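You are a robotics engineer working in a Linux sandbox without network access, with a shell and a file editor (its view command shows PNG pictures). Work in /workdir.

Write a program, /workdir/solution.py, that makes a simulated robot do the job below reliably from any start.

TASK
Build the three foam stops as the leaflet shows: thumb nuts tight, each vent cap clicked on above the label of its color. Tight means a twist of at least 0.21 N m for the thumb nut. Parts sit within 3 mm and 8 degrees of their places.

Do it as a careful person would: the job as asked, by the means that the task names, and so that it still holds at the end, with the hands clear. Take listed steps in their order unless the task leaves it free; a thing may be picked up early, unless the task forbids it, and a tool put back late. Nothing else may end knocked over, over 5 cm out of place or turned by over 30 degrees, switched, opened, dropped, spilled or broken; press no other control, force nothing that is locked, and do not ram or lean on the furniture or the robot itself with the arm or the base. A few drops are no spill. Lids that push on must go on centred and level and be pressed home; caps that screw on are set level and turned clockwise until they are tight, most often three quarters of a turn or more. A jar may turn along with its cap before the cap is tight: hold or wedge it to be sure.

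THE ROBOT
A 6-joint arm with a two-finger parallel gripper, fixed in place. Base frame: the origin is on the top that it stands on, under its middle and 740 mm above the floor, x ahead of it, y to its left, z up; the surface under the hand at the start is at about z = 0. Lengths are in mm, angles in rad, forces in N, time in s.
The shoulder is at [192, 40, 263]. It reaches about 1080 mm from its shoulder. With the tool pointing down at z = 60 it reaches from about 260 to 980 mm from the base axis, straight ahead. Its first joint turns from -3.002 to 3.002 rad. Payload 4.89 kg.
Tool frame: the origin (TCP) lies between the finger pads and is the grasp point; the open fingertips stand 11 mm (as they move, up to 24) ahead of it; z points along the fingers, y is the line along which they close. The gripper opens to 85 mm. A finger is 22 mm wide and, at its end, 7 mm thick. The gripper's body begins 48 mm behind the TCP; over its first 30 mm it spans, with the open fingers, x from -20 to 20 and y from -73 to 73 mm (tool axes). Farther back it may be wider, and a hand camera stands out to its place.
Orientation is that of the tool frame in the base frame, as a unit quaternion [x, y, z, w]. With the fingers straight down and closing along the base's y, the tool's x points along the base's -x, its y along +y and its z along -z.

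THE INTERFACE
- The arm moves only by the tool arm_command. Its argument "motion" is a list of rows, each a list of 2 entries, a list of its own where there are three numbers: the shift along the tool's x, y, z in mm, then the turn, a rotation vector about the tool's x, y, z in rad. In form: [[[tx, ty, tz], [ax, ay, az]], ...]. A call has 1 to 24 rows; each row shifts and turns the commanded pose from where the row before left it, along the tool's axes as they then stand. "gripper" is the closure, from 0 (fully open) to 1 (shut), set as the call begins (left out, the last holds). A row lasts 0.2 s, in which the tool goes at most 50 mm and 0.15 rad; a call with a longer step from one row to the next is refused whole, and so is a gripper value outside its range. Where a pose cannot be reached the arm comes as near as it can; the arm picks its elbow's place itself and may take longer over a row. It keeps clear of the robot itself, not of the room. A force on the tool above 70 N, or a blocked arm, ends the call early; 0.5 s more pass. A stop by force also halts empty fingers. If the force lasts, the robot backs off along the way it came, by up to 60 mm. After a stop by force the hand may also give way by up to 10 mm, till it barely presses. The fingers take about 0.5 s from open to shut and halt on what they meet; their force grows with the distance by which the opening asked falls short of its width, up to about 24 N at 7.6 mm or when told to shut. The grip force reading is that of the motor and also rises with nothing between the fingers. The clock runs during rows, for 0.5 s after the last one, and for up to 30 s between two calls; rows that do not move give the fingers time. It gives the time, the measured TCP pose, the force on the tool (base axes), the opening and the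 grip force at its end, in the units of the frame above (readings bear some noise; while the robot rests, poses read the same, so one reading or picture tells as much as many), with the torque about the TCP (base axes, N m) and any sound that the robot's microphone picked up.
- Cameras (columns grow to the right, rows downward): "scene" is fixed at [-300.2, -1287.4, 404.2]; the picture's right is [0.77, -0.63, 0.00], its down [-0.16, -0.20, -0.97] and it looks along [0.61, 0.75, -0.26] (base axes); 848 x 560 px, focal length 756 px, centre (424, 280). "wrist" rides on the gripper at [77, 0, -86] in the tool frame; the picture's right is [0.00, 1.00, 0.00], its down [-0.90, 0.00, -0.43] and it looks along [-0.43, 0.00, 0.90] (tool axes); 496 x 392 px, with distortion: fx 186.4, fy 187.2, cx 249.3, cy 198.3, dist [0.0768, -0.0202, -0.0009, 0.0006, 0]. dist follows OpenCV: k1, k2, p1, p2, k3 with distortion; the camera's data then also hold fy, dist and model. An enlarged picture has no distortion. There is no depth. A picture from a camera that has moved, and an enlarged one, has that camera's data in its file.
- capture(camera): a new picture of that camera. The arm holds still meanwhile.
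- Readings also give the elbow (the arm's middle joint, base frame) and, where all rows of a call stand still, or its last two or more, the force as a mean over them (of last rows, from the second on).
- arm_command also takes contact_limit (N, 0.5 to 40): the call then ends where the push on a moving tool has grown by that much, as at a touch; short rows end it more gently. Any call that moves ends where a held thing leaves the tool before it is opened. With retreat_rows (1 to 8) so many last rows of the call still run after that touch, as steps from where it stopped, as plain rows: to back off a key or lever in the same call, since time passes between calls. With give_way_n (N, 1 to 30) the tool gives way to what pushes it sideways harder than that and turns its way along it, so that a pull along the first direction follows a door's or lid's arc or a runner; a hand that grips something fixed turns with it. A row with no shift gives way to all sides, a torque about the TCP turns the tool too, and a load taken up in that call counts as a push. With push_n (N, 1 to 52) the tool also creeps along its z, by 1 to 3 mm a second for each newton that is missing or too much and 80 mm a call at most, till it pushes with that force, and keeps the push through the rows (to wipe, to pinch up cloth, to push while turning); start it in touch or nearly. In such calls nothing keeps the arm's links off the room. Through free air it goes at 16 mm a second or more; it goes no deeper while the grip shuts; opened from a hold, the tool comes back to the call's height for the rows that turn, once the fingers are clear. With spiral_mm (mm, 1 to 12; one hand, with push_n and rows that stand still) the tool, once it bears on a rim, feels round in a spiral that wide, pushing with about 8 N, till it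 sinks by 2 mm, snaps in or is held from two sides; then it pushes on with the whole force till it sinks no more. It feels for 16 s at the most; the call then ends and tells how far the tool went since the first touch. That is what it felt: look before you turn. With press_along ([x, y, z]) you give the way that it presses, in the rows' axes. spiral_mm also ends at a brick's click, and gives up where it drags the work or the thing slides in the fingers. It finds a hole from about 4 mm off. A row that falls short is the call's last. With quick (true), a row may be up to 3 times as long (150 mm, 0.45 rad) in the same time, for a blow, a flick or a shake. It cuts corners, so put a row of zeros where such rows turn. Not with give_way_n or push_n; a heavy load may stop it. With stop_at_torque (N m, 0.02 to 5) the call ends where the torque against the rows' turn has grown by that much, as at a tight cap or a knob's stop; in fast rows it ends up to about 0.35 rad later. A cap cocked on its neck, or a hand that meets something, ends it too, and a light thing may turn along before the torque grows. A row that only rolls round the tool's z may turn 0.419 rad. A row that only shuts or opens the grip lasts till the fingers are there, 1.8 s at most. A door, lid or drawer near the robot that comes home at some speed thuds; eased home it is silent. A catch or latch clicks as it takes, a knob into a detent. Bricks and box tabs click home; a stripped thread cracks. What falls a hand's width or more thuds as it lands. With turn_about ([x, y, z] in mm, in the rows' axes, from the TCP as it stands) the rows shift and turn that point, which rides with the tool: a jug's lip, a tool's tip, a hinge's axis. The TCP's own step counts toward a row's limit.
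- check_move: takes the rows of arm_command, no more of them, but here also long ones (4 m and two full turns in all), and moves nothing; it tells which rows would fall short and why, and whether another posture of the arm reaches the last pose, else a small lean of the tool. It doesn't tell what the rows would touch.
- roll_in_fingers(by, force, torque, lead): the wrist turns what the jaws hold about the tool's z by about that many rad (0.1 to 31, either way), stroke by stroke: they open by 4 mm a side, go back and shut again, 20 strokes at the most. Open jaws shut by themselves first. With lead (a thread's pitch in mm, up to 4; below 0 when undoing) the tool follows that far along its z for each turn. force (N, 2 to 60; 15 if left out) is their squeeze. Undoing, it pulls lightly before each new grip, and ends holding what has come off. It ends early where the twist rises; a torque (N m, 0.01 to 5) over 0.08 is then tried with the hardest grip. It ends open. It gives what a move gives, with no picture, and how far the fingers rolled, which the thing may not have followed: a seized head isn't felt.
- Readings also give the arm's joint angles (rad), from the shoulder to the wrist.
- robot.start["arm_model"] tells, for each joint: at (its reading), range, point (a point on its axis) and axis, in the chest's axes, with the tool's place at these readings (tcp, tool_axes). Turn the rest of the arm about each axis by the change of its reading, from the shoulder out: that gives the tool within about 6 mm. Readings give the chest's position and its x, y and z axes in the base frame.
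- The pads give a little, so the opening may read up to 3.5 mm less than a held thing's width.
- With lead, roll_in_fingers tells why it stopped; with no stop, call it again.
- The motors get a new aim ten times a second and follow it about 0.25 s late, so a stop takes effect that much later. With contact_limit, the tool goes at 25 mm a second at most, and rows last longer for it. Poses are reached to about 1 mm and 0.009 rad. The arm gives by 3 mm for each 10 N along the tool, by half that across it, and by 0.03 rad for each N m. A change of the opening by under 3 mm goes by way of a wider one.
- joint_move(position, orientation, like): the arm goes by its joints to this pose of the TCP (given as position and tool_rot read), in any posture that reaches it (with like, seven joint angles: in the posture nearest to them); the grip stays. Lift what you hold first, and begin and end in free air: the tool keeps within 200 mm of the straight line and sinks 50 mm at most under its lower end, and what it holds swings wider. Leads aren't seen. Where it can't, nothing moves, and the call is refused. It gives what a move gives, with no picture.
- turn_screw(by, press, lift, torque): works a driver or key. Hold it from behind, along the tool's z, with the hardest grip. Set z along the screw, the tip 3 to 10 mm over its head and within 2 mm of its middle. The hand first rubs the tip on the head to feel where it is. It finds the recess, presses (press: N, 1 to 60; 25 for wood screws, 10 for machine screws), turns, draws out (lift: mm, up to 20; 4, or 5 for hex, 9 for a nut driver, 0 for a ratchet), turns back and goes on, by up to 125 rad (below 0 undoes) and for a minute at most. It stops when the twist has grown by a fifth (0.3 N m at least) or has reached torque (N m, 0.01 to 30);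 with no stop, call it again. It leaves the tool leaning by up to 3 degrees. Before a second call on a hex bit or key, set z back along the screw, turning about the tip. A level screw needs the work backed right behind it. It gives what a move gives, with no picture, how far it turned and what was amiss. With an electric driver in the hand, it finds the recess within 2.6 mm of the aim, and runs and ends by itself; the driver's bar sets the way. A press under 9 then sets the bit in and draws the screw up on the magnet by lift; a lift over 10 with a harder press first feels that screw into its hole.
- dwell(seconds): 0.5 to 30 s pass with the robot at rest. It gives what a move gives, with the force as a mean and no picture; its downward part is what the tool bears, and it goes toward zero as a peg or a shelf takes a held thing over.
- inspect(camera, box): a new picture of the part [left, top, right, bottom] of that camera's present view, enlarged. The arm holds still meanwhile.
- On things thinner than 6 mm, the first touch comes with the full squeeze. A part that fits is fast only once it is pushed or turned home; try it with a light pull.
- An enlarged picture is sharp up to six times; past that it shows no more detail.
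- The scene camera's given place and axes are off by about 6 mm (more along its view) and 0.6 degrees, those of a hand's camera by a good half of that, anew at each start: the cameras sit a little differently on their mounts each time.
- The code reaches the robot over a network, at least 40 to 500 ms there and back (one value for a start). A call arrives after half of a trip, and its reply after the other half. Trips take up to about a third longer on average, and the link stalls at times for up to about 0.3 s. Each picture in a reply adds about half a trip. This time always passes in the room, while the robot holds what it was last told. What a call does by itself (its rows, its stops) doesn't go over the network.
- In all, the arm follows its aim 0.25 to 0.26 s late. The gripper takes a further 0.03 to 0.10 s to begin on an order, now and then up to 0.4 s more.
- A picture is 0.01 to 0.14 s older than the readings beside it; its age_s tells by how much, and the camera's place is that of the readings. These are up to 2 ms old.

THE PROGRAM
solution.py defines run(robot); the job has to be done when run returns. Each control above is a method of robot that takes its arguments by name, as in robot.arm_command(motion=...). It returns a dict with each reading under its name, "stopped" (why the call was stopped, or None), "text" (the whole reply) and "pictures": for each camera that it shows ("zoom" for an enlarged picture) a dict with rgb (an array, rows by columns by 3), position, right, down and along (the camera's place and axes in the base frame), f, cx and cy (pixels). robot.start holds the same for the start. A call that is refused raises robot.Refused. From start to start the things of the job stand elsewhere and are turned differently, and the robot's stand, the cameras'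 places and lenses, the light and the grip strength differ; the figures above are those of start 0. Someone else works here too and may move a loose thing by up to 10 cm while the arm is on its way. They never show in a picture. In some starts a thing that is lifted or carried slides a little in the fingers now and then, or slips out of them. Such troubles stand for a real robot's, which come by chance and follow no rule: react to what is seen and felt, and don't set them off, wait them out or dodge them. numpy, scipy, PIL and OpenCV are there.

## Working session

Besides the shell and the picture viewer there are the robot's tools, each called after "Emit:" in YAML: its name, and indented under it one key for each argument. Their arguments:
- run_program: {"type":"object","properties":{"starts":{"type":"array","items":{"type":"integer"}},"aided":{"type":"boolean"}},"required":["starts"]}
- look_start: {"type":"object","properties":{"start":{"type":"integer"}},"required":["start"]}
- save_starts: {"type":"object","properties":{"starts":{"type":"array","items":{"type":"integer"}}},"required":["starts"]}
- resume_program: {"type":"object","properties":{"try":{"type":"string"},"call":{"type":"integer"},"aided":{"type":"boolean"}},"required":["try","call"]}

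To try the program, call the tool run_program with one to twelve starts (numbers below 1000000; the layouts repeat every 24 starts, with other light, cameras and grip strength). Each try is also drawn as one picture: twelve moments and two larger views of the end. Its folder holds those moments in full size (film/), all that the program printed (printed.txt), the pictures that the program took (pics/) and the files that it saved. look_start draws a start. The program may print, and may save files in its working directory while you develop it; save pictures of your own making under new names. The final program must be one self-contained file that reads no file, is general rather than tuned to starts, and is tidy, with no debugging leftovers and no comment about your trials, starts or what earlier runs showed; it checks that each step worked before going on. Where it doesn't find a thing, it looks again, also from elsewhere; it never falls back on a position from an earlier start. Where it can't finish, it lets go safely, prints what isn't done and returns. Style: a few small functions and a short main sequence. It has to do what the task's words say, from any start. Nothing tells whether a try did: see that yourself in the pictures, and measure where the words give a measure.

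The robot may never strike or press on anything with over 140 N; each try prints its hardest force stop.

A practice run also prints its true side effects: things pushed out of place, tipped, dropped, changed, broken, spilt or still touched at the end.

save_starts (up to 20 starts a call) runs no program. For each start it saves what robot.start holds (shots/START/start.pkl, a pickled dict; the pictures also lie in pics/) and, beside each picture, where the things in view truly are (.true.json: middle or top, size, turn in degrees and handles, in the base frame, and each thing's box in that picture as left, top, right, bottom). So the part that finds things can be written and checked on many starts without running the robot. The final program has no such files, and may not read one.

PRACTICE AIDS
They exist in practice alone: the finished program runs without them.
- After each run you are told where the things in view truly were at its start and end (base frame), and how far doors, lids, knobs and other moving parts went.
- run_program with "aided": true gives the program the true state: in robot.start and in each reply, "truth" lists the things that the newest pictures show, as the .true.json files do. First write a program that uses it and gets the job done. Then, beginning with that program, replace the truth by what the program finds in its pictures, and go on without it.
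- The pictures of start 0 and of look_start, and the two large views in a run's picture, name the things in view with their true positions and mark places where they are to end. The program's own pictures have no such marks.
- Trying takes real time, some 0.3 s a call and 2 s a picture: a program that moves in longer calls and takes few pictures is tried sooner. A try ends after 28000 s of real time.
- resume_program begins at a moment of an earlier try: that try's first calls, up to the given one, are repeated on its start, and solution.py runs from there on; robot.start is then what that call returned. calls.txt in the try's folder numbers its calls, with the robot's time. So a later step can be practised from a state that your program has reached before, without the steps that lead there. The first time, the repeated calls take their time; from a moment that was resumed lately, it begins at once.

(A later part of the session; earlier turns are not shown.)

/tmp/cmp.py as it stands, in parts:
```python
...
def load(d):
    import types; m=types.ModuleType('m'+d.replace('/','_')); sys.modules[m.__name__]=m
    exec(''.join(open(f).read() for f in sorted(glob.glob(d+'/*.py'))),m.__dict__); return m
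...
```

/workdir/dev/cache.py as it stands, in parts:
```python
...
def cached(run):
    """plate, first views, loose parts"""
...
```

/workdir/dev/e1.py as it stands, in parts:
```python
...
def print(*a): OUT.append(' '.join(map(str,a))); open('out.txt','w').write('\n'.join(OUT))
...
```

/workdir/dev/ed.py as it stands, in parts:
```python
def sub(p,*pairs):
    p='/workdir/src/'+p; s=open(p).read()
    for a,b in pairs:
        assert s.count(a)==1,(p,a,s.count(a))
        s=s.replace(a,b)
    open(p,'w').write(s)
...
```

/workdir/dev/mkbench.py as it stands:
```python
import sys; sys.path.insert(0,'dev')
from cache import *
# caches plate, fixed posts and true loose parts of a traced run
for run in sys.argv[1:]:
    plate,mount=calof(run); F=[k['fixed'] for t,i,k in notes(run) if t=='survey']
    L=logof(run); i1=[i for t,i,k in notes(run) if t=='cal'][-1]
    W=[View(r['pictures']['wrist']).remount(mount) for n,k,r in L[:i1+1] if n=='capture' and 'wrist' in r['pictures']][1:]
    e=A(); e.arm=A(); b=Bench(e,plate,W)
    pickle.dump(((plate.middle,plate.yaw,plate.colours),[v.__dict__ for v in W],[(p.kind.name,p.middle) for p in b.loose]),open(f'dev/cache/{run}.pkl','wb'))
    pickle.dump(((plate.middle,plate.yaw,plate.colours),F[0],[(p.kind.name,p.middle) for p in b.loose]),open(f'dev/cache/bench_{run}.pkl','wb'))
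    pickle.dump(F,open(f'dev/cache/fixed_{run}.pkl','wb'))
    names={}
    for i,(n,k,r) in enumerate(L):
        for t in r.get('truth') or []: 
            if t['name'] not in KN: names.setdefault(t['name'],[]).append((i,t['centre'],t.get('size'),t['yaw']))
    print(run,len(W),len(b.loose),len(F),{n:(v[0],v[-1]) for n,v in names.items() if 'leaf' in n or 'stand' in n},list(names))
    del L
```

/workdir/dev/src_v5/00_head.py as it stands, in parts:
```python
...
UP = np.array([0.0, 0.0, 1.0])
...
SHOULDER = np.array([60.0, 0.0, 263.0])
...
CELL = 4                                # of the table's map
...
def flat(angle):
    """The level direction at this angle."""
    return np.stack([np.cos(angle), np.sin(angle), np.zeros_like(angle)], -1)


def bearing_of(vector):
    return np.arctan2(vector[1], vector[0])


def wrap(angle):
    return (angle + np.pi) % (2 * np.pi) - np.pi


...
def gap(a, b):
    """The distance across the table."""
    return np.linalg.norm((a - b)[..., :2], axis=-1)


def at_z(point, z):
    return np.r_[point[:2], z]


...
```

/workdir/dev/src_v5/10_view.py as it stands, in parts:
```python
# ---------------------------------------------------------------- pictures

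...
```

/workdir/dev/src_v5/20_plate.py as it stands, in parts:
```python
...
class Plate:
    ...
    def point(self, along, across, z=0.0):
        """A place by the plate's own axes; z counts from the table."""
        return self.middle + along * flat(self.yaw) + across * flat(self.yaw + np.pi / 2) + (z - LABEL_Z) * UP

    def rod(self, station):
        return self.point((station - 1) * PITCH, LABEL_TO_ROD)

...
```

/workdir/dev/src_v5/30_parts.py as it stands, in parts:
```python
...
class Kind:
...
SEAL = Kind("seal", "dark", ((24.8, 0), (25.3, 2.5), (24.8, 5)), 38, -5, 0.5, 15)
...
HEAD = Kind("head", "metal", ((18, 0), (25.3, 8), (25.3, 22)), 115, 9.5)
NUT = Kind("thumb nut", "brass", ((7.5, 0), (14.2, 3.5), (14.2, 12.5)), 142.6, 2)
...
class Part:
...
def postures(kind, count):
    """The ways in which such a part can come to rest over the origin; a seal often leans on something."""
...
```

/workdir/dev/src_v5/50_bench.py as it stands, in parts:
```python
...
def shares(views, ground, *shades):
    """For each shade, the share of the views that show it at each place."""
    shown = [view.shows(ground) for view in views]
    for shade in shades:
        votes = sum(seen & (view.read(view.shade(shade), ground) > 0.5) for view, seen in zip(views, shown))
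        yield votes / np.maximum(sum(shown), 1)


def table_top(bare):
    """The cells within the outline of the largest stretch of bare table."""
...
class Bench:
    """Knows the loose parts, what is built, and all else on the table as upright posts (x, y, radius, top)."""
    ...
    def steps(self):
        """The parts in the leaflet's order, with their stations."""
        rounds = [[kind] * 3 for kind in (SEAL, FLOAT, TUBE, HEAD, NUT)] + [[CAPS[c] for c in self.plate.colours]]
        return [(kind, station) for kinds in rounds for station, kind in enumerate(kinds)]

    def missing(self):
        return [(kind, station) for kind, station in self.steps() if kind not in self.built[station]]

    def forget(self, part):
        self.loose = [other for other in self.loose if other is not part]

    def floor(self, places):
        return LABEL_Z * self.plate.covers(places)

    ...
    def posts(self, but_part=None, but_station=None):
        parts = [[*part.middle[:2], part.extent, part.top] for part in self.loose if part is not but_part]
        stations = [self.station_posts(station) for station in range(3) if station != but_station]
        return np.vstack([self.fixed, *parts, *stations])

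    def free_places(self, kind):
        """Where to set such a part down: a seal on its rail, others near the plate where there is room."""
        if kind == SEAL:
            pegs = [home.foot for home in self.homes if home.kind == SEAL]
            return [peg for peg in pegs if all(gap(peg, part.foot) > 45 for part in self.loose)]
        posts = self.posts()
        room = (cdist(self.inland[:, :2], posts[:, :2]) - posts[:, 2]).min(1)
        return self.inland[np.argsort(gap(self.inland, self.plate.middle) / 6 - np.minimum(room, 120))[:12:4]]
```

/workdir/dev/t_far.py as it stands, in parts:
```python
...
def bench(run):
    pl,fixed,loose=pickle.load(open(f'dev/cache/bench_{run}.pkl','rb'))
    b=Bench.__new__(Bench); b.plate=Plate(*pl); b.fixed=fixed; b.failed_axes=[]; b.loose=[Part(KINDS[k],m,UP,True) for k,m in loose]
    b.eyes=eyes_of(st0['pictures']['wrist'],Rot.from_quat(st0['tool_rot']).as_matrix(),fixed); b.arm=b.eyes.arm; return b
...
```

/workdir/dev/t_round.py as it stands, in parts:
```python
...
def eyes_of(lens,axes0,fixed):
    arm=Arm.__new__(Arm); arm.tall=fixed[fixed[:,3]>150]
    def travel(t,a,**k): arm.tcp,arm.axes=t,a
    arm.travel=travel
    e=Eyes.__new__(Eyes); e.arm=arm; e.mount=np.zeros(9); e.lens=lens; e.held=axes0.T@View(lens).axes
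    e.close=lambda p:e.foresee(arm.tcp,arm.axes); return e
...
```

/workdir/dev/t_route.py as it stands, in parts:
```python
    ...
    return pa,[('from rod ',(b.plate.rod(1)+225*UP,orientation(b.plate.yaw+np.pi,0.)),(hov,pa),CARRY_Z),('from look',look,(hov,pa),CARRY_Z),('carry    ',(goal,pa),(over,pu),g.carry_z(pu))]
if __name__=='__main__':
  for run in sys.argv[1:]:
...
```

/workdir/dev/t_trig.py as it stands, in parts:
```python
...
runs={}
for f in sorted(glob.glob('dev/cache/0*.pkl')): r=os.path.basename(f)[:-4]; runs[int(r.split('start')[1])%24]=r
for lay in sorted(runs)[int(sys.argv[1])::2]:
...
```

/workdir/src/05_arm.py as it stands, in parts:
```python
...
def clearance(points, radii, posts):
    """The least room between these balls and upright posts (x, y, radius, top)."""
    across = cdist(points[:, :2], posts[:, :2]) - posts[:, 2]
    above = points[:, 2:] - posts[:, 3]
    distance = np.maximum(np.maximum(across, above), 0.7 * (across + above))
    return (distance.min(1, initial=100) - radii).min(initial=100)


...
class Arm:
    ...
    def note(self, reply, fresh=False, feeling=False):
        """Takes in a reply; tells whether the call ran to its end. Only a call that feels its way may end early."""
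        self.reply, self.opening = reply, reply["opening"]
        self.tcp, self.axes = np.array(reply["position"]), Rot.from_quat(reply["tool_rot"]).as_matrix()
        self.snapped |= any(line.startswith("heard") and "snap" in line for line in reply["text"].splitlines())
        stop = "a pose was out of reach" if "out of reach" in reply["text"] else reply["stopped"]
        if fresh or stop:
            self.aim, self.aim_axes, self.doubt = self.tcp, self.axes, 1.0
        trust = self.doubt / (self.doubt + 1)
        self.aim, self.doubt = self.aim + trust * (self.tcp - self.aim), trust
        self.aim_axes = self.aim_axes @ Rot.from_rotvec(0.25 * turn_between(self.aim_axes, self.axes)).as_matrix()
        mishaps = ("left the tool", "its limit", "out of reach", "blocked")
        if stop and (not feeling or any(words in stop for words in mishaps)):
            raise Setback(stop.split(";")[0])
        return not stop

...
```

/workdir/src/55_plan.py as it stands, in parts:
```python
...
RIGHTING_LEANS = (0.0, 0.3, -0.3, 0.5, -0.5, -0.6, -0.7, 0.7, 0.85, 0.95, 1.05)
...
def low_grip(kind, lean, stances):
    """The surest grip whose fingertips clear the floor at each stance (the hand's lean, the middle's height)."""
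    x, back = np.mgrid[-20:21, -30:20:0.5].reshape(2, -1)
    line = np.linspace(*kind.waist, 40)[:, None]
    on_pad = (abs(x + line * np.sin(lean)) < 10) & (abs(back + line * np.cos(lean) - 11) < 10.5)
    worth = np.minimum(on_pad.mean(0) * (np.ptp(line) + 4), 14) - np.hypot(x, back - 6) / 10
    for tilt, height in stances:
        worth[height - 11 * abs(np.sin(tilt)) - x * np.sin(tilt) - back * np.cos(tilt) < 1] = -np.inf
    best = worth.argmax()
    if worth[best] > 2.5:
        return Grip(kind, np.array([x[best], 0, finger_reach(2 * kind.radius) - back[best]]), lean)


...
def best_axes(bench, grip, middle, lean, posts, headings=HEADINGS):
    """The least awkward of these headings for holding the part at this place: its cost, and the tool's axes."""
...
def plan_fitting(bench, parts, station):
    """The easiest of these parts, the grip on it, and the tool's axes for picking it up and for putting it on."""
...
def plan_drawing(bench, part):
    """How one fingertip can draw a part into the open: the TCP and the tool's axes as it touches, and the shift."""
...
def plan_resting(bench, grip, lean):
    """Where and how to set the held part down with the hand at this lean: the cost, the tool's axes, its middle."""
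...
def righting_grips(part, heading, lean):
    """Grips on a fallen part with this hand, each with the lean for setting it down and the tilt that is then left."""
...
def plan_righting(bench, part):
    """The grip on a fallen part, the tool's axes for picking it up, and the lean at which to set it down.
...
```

View /workdir/dev/m2.png

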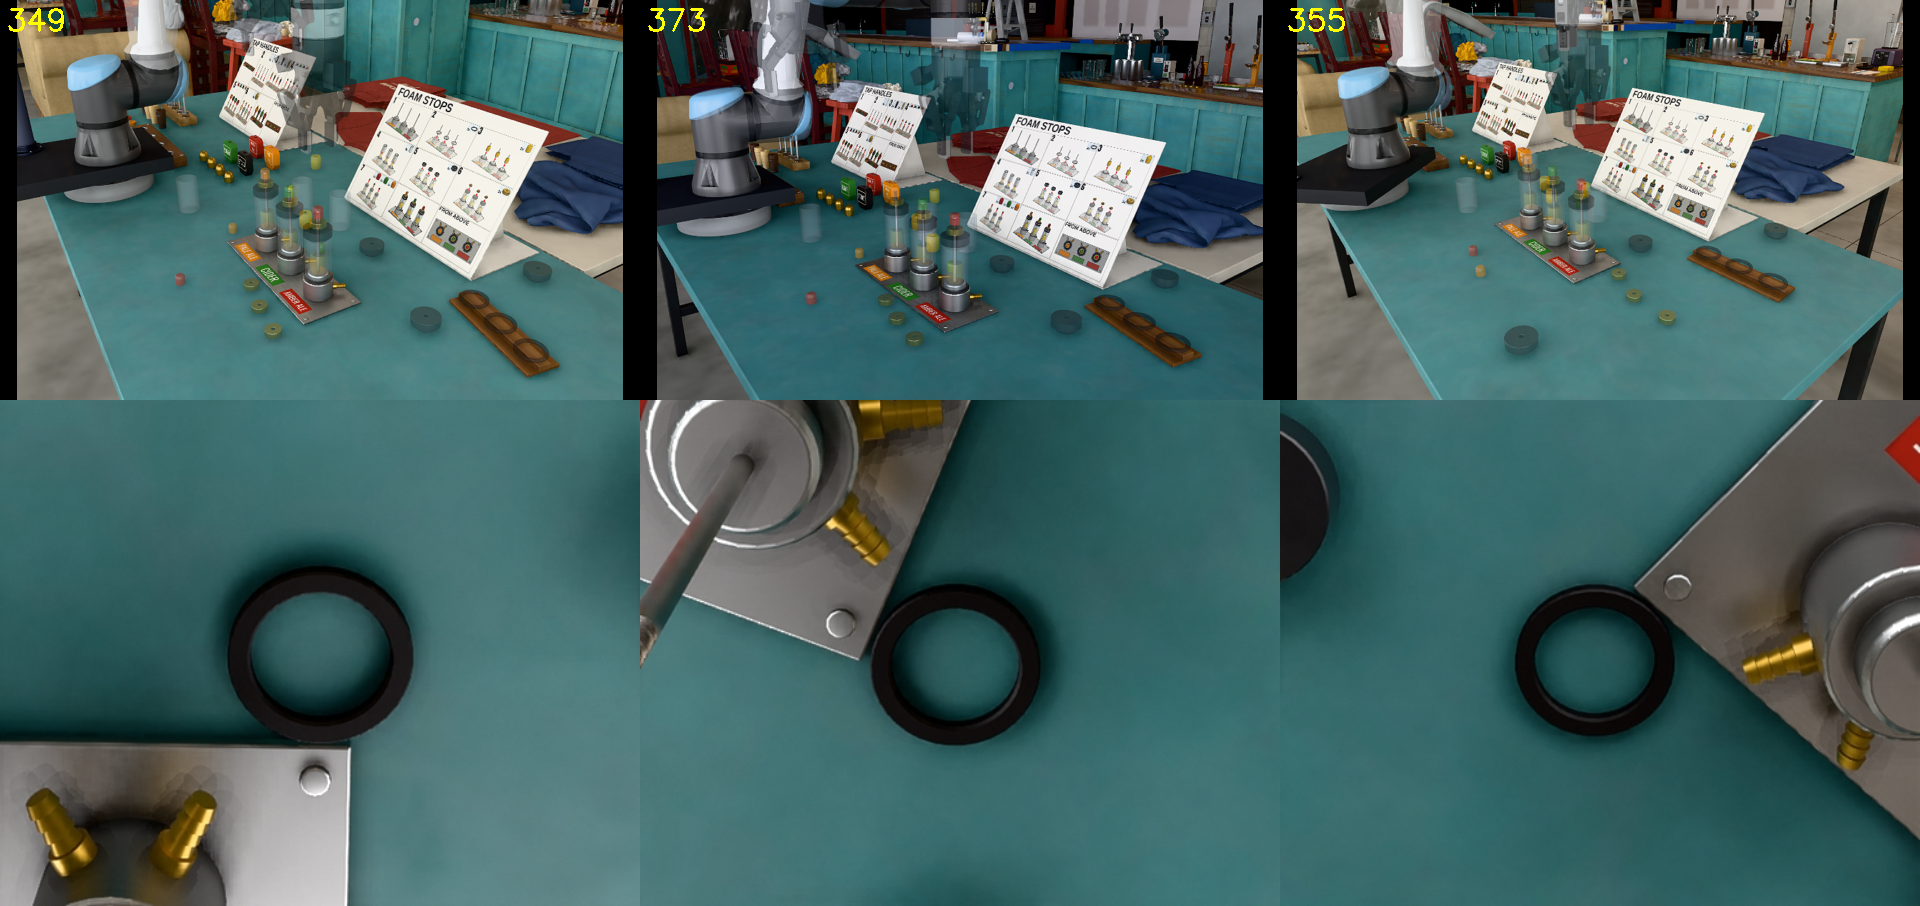

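```bash
cd /workdir && python dev/mkbench.py 031_start397 && cat > dev/t_397.py <<'E'
import sys; sys.path.insert(0,'dev')
from t_far import *
run='031_start397'; b=bench(run); F=pickle.load(open(f'dev/cache/fixed_{run}.pkl','rb')); b.homes=list(b.loose); b.built=[[SEAL],[SEAL],[]]
p=Part(SEAL,np.array([750.9,281.8,2.5]),UP); b.loose=[q for q in b.loose if q.kind!=SEAL]+[p]
for f in F:
    b.fixed=f; print('pegs',[(q.round().tolist(),f[gap(f[:,:3],q)<45][:,3].max()) for q in b.free_places(SEAL)],'near',np.unique(f[gap(f[:,:3],p.middle)<70][:,3].round()))
    for lean in RIGHTING_LEANS:
        for g,down,tilt in righting_grips(p,0.,lean): print('  ',lean,'pick %.0f'%best_axes(b,g,p.middle,lean,b.posts(but_part=p))[0],'rest %.0f'%plan_resting(b,g,down)[0],end=';')
    print()
E
python dev/t_397.py
```

```text
031_start397 32 18 3 {} []
pegs [([938.0, 401.0, 15.0], np.float64(15.0)), ([1007.0, 389.0, 15.0], np.float64(15.0)), ([870.0, 413.0, 15.0], np.float64(15.0))] near [4.]
   0.0 pick 0 rest inf;
pegs [([938.0, 401.0, 15.0], np.float64(15.0)), ([1007.0, 389.0, 15.0], np.float64(1.0)), ([870.0, 413.0, 15.0], np.float64(15.0))] near [4.]
   0.0 pick 0 rest inf;
pegs [([938.0, 401.0, 15.0], np.float64(15.0)), ([1007.0, 389.0, 15.0], np.float64(15.0)), ([870.0, 413.0, 15.0], np.float64(15.0))] near [4.]
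   0.0 pick 0 rest inf;
```

```bash
cd /workdir && cat > dev/t_mc.py <<'E'
import sys; sys.path.insert(0,'dev')
from t_route import *
import copy
def layouts():
    runs={}
    for f in sorted(glob.glob('dev/cache/0*.pkl')): r=os.path.basename(f)[:-4]; runs[int(r.split('start')[1])%24]=r
    return runs
def full_bench(run):
    f=f'dev/cache/full_{run}.pkl'
    if not os.path.exists(f):
        plate,W,L=cached(run); e=A(); e.arm=A(); b=Bench(e,plate,W)
        along, across = np.mgrid[-640:641:CELL, -320:521:CELL]; ground = plate.point(along[..., None], across[..., None]); table=table_top(next(shares(W,ground,'table'))>0)
        pickle.dump(((plate.middle,plate.yaw,plate.colours),b.fixed,b.inland,[(p.kind.name,p.middle) for p in b.loose],ground[::2,::2][table[::2,::2]]),open(f,'wb'))
    pl,fixed,inland,loose,table=pickle.load(open(f,'rb'))
    b=Bench.__new__(Bench); b.plate=Plate(*pl); b.fixed=fixed; b.inland=inland; b.failed_axes=[]; b.loose=[Part(KINDS[k],m,UP,True) for k,m in loose]; b.homes=list(b.loose); b.built=[[],[],[]]; b.table=table
    b.eyes=eyes_of(st0['pictures']['wrist'],Rot.from_quat(st0['tool_rot']).as_matrix(),fixed); b.arm=b.eyes.arm; return b
def drops(lay,seed=0):
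    rng=np.random.default_rng(lay+100*seed); b=full_bench(layouts()[lay])
    for kind,st in b.steps():
        parts=sorted([p for p in b.loose if p.kind==kind],key=lambda p:p.middle@flat(b.plate.yaw))
        if parts:
            p=parts[0]; b.forget(p); posts=b.posts(); hi=posts[posts[:,3]>5]
            for _ in range(200):
                M=postures(kind,8); lev=[m for m in M if abs(m.axis[2])==1]
                m=M[0] if kind==SEAL else lev[rng.integers(len(lev))] if rng.random()<(0.85 if kind in (HEAD,NUT) else 0.3) else replace(M[-1],axis=flat(rng.uniform(0,7)))
                t=rng.random()**2; pos=at_z(p.middle*(1-t)+b.plate.rod(st)*t+rng.normal(0,60,3),0); pos[2]=b.floor(pos); q=replace(m,middle=m.middle+pos)
                pts=at_z(q.middle,0)+np.linspace(-1,1,3)[:,None]*q.axis*[1,1,0]*max(kind.height/2-kind.radius*.7,0)
                if gap(b.table,pos).min()<8 and clearance(pts,kind.radius,hi)>0: yield b,q; break
        b.built[st].append(kind)
if __name__=='__main__':
  n=0
  for lay in sorted(layouts())[int(sys.argv[1])::2]:
    for b,q in drops(lay,int(sys.argv[2])):
        b.loose.append(q); n+=1; st=[s for k,s in b.missing()][0]
        ok=(q.axis[2]==1 and q.kind!=SEAL and plan_fitting(b,[q],st)) or plan_righting(b,q)
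        if not ok:
            pc=np.array([(q.middle-b.plate.middle)@flat(b.plate.yaw+a) for a in (0,np.pi/2)]); tall=b.posts(but_part=q); tall=tall[tall[:,3]>5]; d=gap(tall[:,:3],q.middle)-tall[:,2]
            print(lay,q.kind.name,'up %.0f'%q.axis[2],'plate',pc.round(),'base',q.middle[:2].round(),'r %.0f'%gap(q.middle,SHOULDER),'nearest %.0f top %.0f'%(d.min(),tall[d.argmin(),3]),'draw',bool(plan_drawing(b,q)),flush=True)
        b.forget(q)
  print('of',n)
E
(timeout 570 python dev/t_mc.py 0 0 > /tmp/s0.txt 2>&1 & timeout 570 python dev/t_mc.py 1 0 > /tmp/s1.txt 2>&1; wait); cat /tmp/s0.txt /tmp/s1.txt
```

```text
0 orange vent cap up 0 plate [-178.   60.] base [ 218. -322.] r 359 nearest 53 top 38 draw True
4 seal up 1 plate [381. 209.] base [ 953. -435.] r 993 nearest 76 top 13 draw True
6 thumb nut up -1 plate [-43.  52.] base [400. -33.] r 342 nearest 15 top 38 draw False
8 seal up 1 plate [333. 305.] base [ 988. -332.] r 985 nearest 59 top 21 draw True
8 seal up 1 plate [453. 211.] base [1006. -483.] r 1062 nearest 90 top 15 draw True
10 seal up 1 plate [397. 128.] base [ 276. -199.] r 294 nearest 42 top 20 draw True
10 thumb nut up -1 plate [137.  30.] base [390.  53.] r 335 nearest 14 top 38 draw False
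12 green vent cap up -1 plate [-52.  42.] base [ 530. -175.] r 501 nearest 18 top 38 draw False
16 float up 0 plate [-15.   4.] base [ 457. -156.] r 427 nearest 18 top 38 draw False
18 seal up 1 plate [300. 256.] base [ 930. -273.] r 912 nearest 46 top 15 draw True
20 seal up 1 plate [424.  53.] base [ 211. -923.] r 935 nearest 61 top 12 draw True
20 float up 0 plate [-243.  242.] base [ 400. -256.] r 426 nearest 22 top 80 draw True
20 sight tube up 0 plate [-139.   11.] base [ 168. -360.] r 376 nearest 27 top 38 draw False
20 orange vent cap up 0 plate [-107.  -15.] base [ 142. -393.] r 401 nearest 35 top 38 draw False
22 seal up 1 plate [307. 136.] base [ 344. -857.] r 903 nearest 39 top 15 draw False
22 seal up 1 plate [240. 204.] base [ 412. -790.] r 865 nearest 41 top 15 draw False
22 sight tube up 0 plate [-415.  -23.] base [ 185. -135.] r 183 nearest 35 top 105 draw True
of 216
1 sight tube up 0 plate [-366.   38.] base [ 196. -134.] r 191 nearest 46 top 105 draw True
3 head up 0 plate [-43.  11.] base [ 443. -132.] r 405 nearest 28 top 38 draw False
5 seal up 1 plate [264. 341.] base [ 963. -258.] r 939 nearest 50 top 103 draw True
5 seal up 1 plate [284. 292.] base [ 942. -307.] r 934 nearest 34 top 15 draw False
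5 green vent cap up 0 plate [ 60. 101.] base [ 649. -283.] r 654 nearest 15 top 28 draw False
9 float up 0 plate [-106.  -41.] base [ 167. -245.] r 267 nearest 40 top 105 draw False
11 seal up 1 plate [268. 270.] base [867. 427.] r 913 nearest 40 top 20 draw True
11 float up 0 plate [-59.  15.] base [541. 173.] r 511 nearest 22 top 38 draw False
13 seal up 1 plate [291. 364.] base [891. 522.] r 981 nearest 39 top 22 draw True
13 seal up 1 plate [380. 284.] base [979. 442.] r 1020 nearest 35 top 20 draw False
13 seal up 1 plate [216. 283.] base [816. 441.] r 875 nearest 30 top 42 draw True
13 green vent cap up 0 plate [-65.  25.] base [535. 183.] r 509 nearest 12 top 38 draw False
15 seal up 1 plate [343. 234.] base [ 944. -389.] r 966 nearest 29 top 15 draw False
17 seal up 1 plate [310. 147.] base [ 788. -287.] r 782 nearest 35 top 15 draw False
17 seal up 1 plate [450. 118.] base [ 867. -407.] r 903 nearest 107 top 20 draw True
17 thumb nut up 0 plate [-59. -22.] base [ 408. -146.] r 377 nearest 52 top 38 draw False
19 seal up 1 plate [420. 221.] base [ 990. -383.] r 1006 nearest 38 top 15 draw False
21 seal up 1 plate [334. 159.] base [934. 317.] r 930 nearest 40 top 19 draw True
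21 seal up 1 plate [310. 140.] base [910. 297.] r 900 nearest 38 top 21 draw True
of 216
```

```bash
cd /workdir && python - <<'E'
import sys; sys.path.insert(0,'dev')
from ed import sub
sub('55_plan.py',("on_pad = (abs(x + line * np.sin(lean)) < 10) &","on_pad = (abs(x + line * np.sin(lean)) <= 10) &"))
sub('50_bench.py',("if all(gap(peg, part.foot) > 45 for part in self.loose)]","if all(gap(peg, part.foot) > 45 for part in self.loose if part.known)]"))
E
cat > dev/t_mc2.py <<'E'
import sys; sys.path.insert(0,'dev')
from t_mc import *
def by_ends(b,q,devs):
    k=q.kind; pk=Kind('x','',((k.height/2,0),(k.height/2,2*k.radius)),0,0); p=Part(pk,q.middle,UP); best=np.inf
    for lean in RIGHTING_LEANS:
        for g,down,tilt in righting_grips(p,0.,lean):
            if tilt==0: best=min(best,best_axes(b,g,q.middle,lean,b.posts(but_part=q),[bearing_of(q.axis)+s*np.pi/2+d for s in (-1,1) for d in devs])[0])
    return best
def askew(b,q,devs):
    best=np.inf
    for h,lean in product(bearing_of(q.axis)+np.array([0,np.pi]),RIGHTING_LEANS):
        for g,down,tilt in righting_grips(q,h,lean): best=min(best,best_axes(b,g,q.middle,lean,b.posts(but_part=q),[h+d for d in devs])[0])
    return best
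n=0; cases=[]
for seed in range(3):
  for lay in sorted(layouts())[int(sys.argv[1])::2]:
    for b,q in drops(lay,seed):
        b.loose.append(q); n+=1; st=[s for k,s in b.missing()][0]
        ok=(q.axis[2]==1 and q.kind!=SEAL and plan_fitting(b,[q],st)) or plan_righting(b,q)
        if not ok:
            cases.append((lay,[[k.name for k in B] for B in b.built],[(p.kind.name,p.middle,p.axis,p.known) for p in b.loose]))
            pc=np.array([(q.middle-b.plate.middle)@flat(b.plate.yaw+a) for a in (0,np.pi/2)]); tall=b.posts(but_part=q); tall=tall[tall[:,3]>5]; d=gap(tall[:,:3],q.middle)-tall[:,2]
            print(lay,q.kind.name[-5:],'up %.0f'%q.axis[2],pc.round(),'r %.0f'%gap(q.middle,SHOULDER),'near %.0f top %.0f'%(d.min(),tall[d.argmin(),3]),*(['axis %.0f'%np.degrees(wrap(bearing_of(q.axis)-b.plate.yaw)),'straight %.0f askew %.0f ends %.0f ends askew %.0f'%(askew(b,q,(0,)),askew(b,q,(-.2,.2,-.4,.4)),by_ends(b,q,(0,)),by_ends(b,q,(0,-.2,.2,-.4,.4)))] if q.axis[2]==0 else []),flush=True)
        b.forget(q)
print('of',n); pickle.dump(cases,open(f'dev/cache/cases{sys.argv[1]}.pkl','wb'))
E
(timeout 570 python dev/t_mc2.py 0 > /tmp/s0.txt 2>&1 & timeout 570 python dev/t_mc2.py 1 > /tmp/s1.txt 2>&1; wait); cat /tmp/s0.txt /tmp/s1.txt
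```

```text
0 t cap up 0 [-178.   60.] r 359 near 53 top 38 axis 17 straight inf askew 38 ends 21 ends askew 14
6 b nut up -1 [-43.  52.] r 342 near 15 top 38
10 b nut up -1 [137.  30.] r 335 near 14 top 38
12 t cap up -1 [-52.  42.] r 501 near 18 top 38
16 float up 0 [-15.   4.] r 427 near 18 top 38 axis 7 straight inf askew 94 ends 12 ends askew 4
20 float up 0 [-243.  242.] r 426 near 22 top 80 axis 92 straight inf askew inf ends 30 ends askew 20
20  tube up 0 [-139.   11.] r 376 near 27 top 38 axis 128 straight inf askew inf ends 0 ends askew 0
20 t cap up 0 [-107.  -15.] r 401 near 35 top 38 axis -16 straight inf askew 9 ends inf ends askew 92
22  tube up 0 [-415.  -23.] r 183 near 35 top 105 axis -6 straight inf askew inf ends 0 ends askew 0
0 b nut up -1 [50. 29.] r 565 near 23 top 38
6 float up 0 [-195.  -65.] r 150 near 60 top 105 axis 42 straight inf askew 0 ends inf ends askew inf
18 float up 0 [-89. 197.] r 555 near 24 top 80 axis 25 straight inf askew 25 ends 1 ends askew 0
20 t cap up 0 [-292.    1.] r 230 near 10 top 105 axis 159 straight inf askew inf ends 4 ends askew 4
22 t cap up 0 [-54.  58.] r 538 near 18 top 38 axis 104 straight inf askew inf ends inf ends askew inf
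0 float up 0 [-285.   50.] r 261 near 52 top 80 axis -163 straight inf askew 7 ends 0 ends askew 0
0 t cap up 0 [-152.  -11.] r 359 near 51 top 38 axis 164 straight inf askew 12 ends 59 ends askew 28
1  tube up 0 [-366.   38.] r 191 near 46 top 105 axis 167 straight inf askew inf ends 0 ends askew 0
3 head up 0 [-43.  11.] r 405 near 28 top 38 axis -65 straight inf askew 23 ends inf ends askew 41
5 t cap up 0 [ 60. 101.] r 654 near 15 top 28 axis 57 straight inf askew 43 ends inf ends askew 73
9 float up 0 [-106.  -41.] r 267 near 40 top 105 axis -78 straight inf askew inf ends 15 ends askew 14
11 float up 0 [-59.  15.] r 511 near 22 top 38 axis -155 straight inf askew 66 ends 71 ends askew 32
13 t cap up 0 [-65.  25.] r 509 near 12 top 38 axis -76 straight inf askew 30 ends inf ends askew inf
17 b nut up 0 [-59. -22.] r 377 near 52 top 38 axis 11 straight inf askew 35 ends 9 ends askew 8
5 t cap up 0 [-57.  31.] r 521 near 16 top 38 axis -134 straight inf askew inf ends inf ends askew inf
7 b nut up 1 [496. -68.] r 1095 near 353 top 15
13 b nut up 0 [56. 69.] r 637 near 15 top 28 axis 171 straight inf askew inf ends inf ends askew inf
17 float up 0 [-298.  -65.] r 148 near 58 top 105 axis -14 straight inf askew 0 ends 0 ends askew 0
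3 b nut up 0 [69. 14.] r 509 near 16 top 38 axis 35 straight inf askew 22 ends inf ends askew inf
```

```bash
cd /workdir && ls && wc -l src/*.py solution.py
```

```text
dev
old
pics
runs
shots
solution.py
src
start0
    81 src/00_head.py
   232 src/05_arm.py
    81 src/10_view.py
    92 src/20_plate.py
   200 src/30_parts.py
   105 src/40_eyes.py
   127 src/50_bench.py
   148 src/55_plan.py
   325 src/60_build.py
  1391 solution.py
  2782 total
```

```bash
cd /workdir && cat src/55_plan.py
```

```text
# ---------------------------------------------------------------- choosing how to hold a part

HEADINGS = np.radians(np.arange(0, 360, 7.5))
FITTING_LEANS = (0.0, 0.15, 0.3, 0.4, 0.5, 0.6, 0.7, 0.8, 0.9)
RIGHTING_LEANS = (0.0, 0.3, -0.3, 0.5, -0.5, -0.6, -0.7, 0.7, 0.85, 0.95, 1.05)


@dataclass(frozen=True)
class Grip:
    kind: Kind
    middle: np.ndarray      # of the part, in the tool's frame
    lean: float             # of the hand, at which the part is upright

    def carry_z(self, axes):
        """The TCP's height at which the part passes over the rods."""
        return CARRY_FOOT + self.kind.height / 2 - (axes @ self.middle)[2]


def usual_grip(kind, lean):
    """The grip on a part that stands ready: by the lower corner of the fingertips."""
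    beside_corner = 11 * max(1 - lean / 0.85, 0) * np.cos(lean)
    from_corner = np.array([beside_corner, 0, kind.height / 2 - kind.tips]) @ orientation(0.0, lean)
    return Grip(kind, np.array([-11, 0, finger_reach(2 * kind.radius)]) + from_corner, lean)


@cache
def low_grip(kind, lean, stances):
    """The surest grip whose fingertips clear the floor at each stance (the hand's lean, the middle's height)."""
    x, back = np.mgrid[-20:21, -30:20:0.5].reshape(2, -1)
    line = np.linspace(*kind.waist, 40)[:, None]
    on_pad = (abs(x + line * np.sin(lean)) <= 10) & (abs(back + line * np.cos(lean) - 11) < 10.5)
    worth = np.minimum(on_pad.mean(0) * (np.ptp(line) + 4), 14) - np.hypot(x, back - 6) / 10
    for tilt, height in stances:
        worth[height - 11 * abs(np.sin(tilt)) - x * np.sin(tilt) - back * np.cos(tilt) < 1] = -np.inf
    best = worth.argmax()
    if worth[best] > 2.5:
        return Grip(kind, np.array([x[best], 0, finger_reach(2 * kind.radius) - back[best]]), lean)


def shortfall(grip):
    """How far over its seat a part must be let go, lest the hand meet the rod's tip."""
    points = (hand_points(2 * grip.kind.radius) - grip.middle) @ orientation(0.0, grip.lean).T
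    over_rod = points[gap(points, 0) < 7.5][:, 2].min(initial=ROD_TOP) + grip.kind.height / 2
    return max(ROD_TOP + 2 - grip.kind.seat - over_rod, 0)


def awkwardness(grip, tcp, axes, posts, near):
    """The cost of a pose: for the arm's strain, and for little room round its links or round the hand."""
    low = posture(tcp, axes)
    if not (low and posture(at_z(tcp, max(CARRY_Z, grip.carry_z(axes))), axes)):
        return np.inf
    (strain, balls), hand = low, hand_points(2 * grip.kind.radius + GAPE)
    points = tcp + hand @ axes.T
    low_points = points[points[:, 2] < near[:, 3].max(initial=0) + 20]
    by_hand = min(clearance(low_points, 0, near), points[hand[:, 2] < -45, 2].min())
    by_links = min(clearance(balls[:, :3], balls[:, 3], posts[posts[:, 3] > 20]), (balls[:, 2] - balls[:, 3]).min())
    if min(by_hand, by_links) < -5:
        return np.inf
    return strain + max(12 - by_hand, 0) ** 2 / 6 + max(30 - by_links, 0) ** 2 / 20


def best_axes(bench, grip, middle, lean, posts, headings=HEADINGS):
    """The least awkward of these headings for holding the part at this place: its cost, and the tool's axes."""
    near, best = posts[gap(posts[:, :3], middle) - posts[:, 2] < 220], (np.inf, None)
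    for heading in headings:
        axes = orientation(heading, lean)
        cost = awkwardness(grip, middle - axes @ grip.middle, axes, posts, near)
        cost += 20 * sum(np.linalg.norm(turn_between(axes, other)) < 0.25 for other in bench.failed_axes)
        best = min(best, (cost, axes), key=cost_of)
    return best


def plan_fitting(bench, parts, station):
    """The easiest of these parts, the grip on it, and the tool's axes for picking it up and for putting it on."""
    kind, best = parts[0].kind, (HOPELESS, None)
    seat = bench.on_station(kind, station, kind.seat)
    parts = sorted(parts, key=lambda part: part.middle @ flat(bench.plate.yaw))     # like the stations: short ways
    for lean in sorted(FITTING_LEANS, key=lambda lean: abs(lean - kind.lean)):
        grip = usual_grip(kind, lean)
        cost = 10 * abs(lean - kind.lean) + shortfall(grip) * (1.0 if kind == SEAL else 0.1)
        if cost < best[0]:
            put_cost, put_axes = best_axes(bench, grip, seat.middle, lean, bench.posts(but_station=station))
            for rank, part in enumerate(parts):
                pick_cost, pick_axes = best_axes(bench, grip, part.middle, lean, bench.posts(but_part=part))
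                total = cost + pick_cost + put_cost + 3 * rank
                best = min(best, (total, (part, grip, pick_axes, put_axes)), key=cost_of)
    return best[1]


def plan_drawing(bench, part):
    """How one fingertip can draw a part into the open: the TCP and the tool's axes as it touches, and the shift."""
    kind, posts, best = part.kind, bench.posts(but_part=part), (HOPELESS, None)
    shifts = [shift for shift in 70 * flat(HEADINGS[::2])
              if clearance(part.foot + np.linspace(0.2, 1, 5)[:, None] * shift, part.extent, posts) > 5]
    for lean, side in product(FITTING_LEANS, (-1, 1)):
        corner = np.array([-11, side * (kind.radius + GAPE / 2 + 3), finger_reach(2 * kind.radius + GAPE)])
        touch = Grip(kind, corner + np.array([4, 0, -kind.height / 2]) @ orientation(0.0, lean), lean)
        cost, axes = best_axes(bench, touch, part.middle, lean, posts)
        for shift in shifts if cost < best[0] else ():
            tcp = part.middle - axes @ touch.middle
            total = cost + awkwardness(touch, tcp + shift, axes, posts, posts)
            best = min(best, (total, (tcp, axes, shift)), key=cost_of)
    return best[1]


def resting_height(kind, tilt):
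    return kind.height / 2 if abs(np.cos(tilt)) > 0.7 else kind.radius


def plan_resting(bench, grip, lean):
    """Where and how to set the held part down with the hand at this lean: the cost, the tool's axes, its middle."""
    posts, best = bench.posts(), (np.inf, None, None)
    for place in bench.free_places(grip.kind):
        middle = place + resting_height(grip.kind, grip.lean - lean) * UP
        best = min(best, (*best_axes(bench, grip, middle, lean, posts, HEADINGS[::2]), middle), key=cost_of)
    return best


def righting_grips(part, heading, lean):
    """Grips on a fallen part with this hand, each with the lean for setting it down and the tilt that is then left."""
    kind, along = part.kind, part.axis @ orientation(heading, lean)
    upright = np.arctan2(along[0], -along[2])
    upright = wrap(2 * upright) / 2 if kind.reversible else upright
    for tilt in [0] if kind == SEAL else np.pi / 2 * np.array([0, 1, -1, 2]):
        down = wrap(upright - tilt)
        stances = (lean, part.middle[2] - part.lowest()), (down, resting_height(kind, tilt) + kind.rest)
        grip = -0.75 < down < 1.1 and low_grip(kind, upright, stances)
        if grip:
            yield grip, down, tilt


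def plan_righting(bench, part):
    """The grip on a fallen part, the tool's axes for picking it up, and the lean at which to set it down.

    It is set down upright if that can be done in one go; else on its side, or at least where there is more room.
    """
    posts, toward, picks, best = bench.posts(but_part=part), bearing_of(part.axis), [], (HOPELESS, None)
    choices = [HEADINGS] if abs(part.axis[2]) > 0.996 else [[toward], [toward + np.pi]]
    for headings, lean in product(choices, RIGHTING_LEANS):
        for grip, down, tilt in righting_grips(part, headings[0], lean):
            cost, axes = best_axes(bench, grip, part.middle, lean, posts, headings)
            picks.append((cost + 20 * abs(tilt) + 3 * (lean ** 2 + down ** 2), grip, axes, down))
    for cost, grip, axes, down in sorted(picks, key=cost_of):
        if cost < best[0]:
            best = min(best, (cost + plan_resting(bench, grip, down)[0], (grip, axes, down)), key=cost_of)
    return best[1]
```

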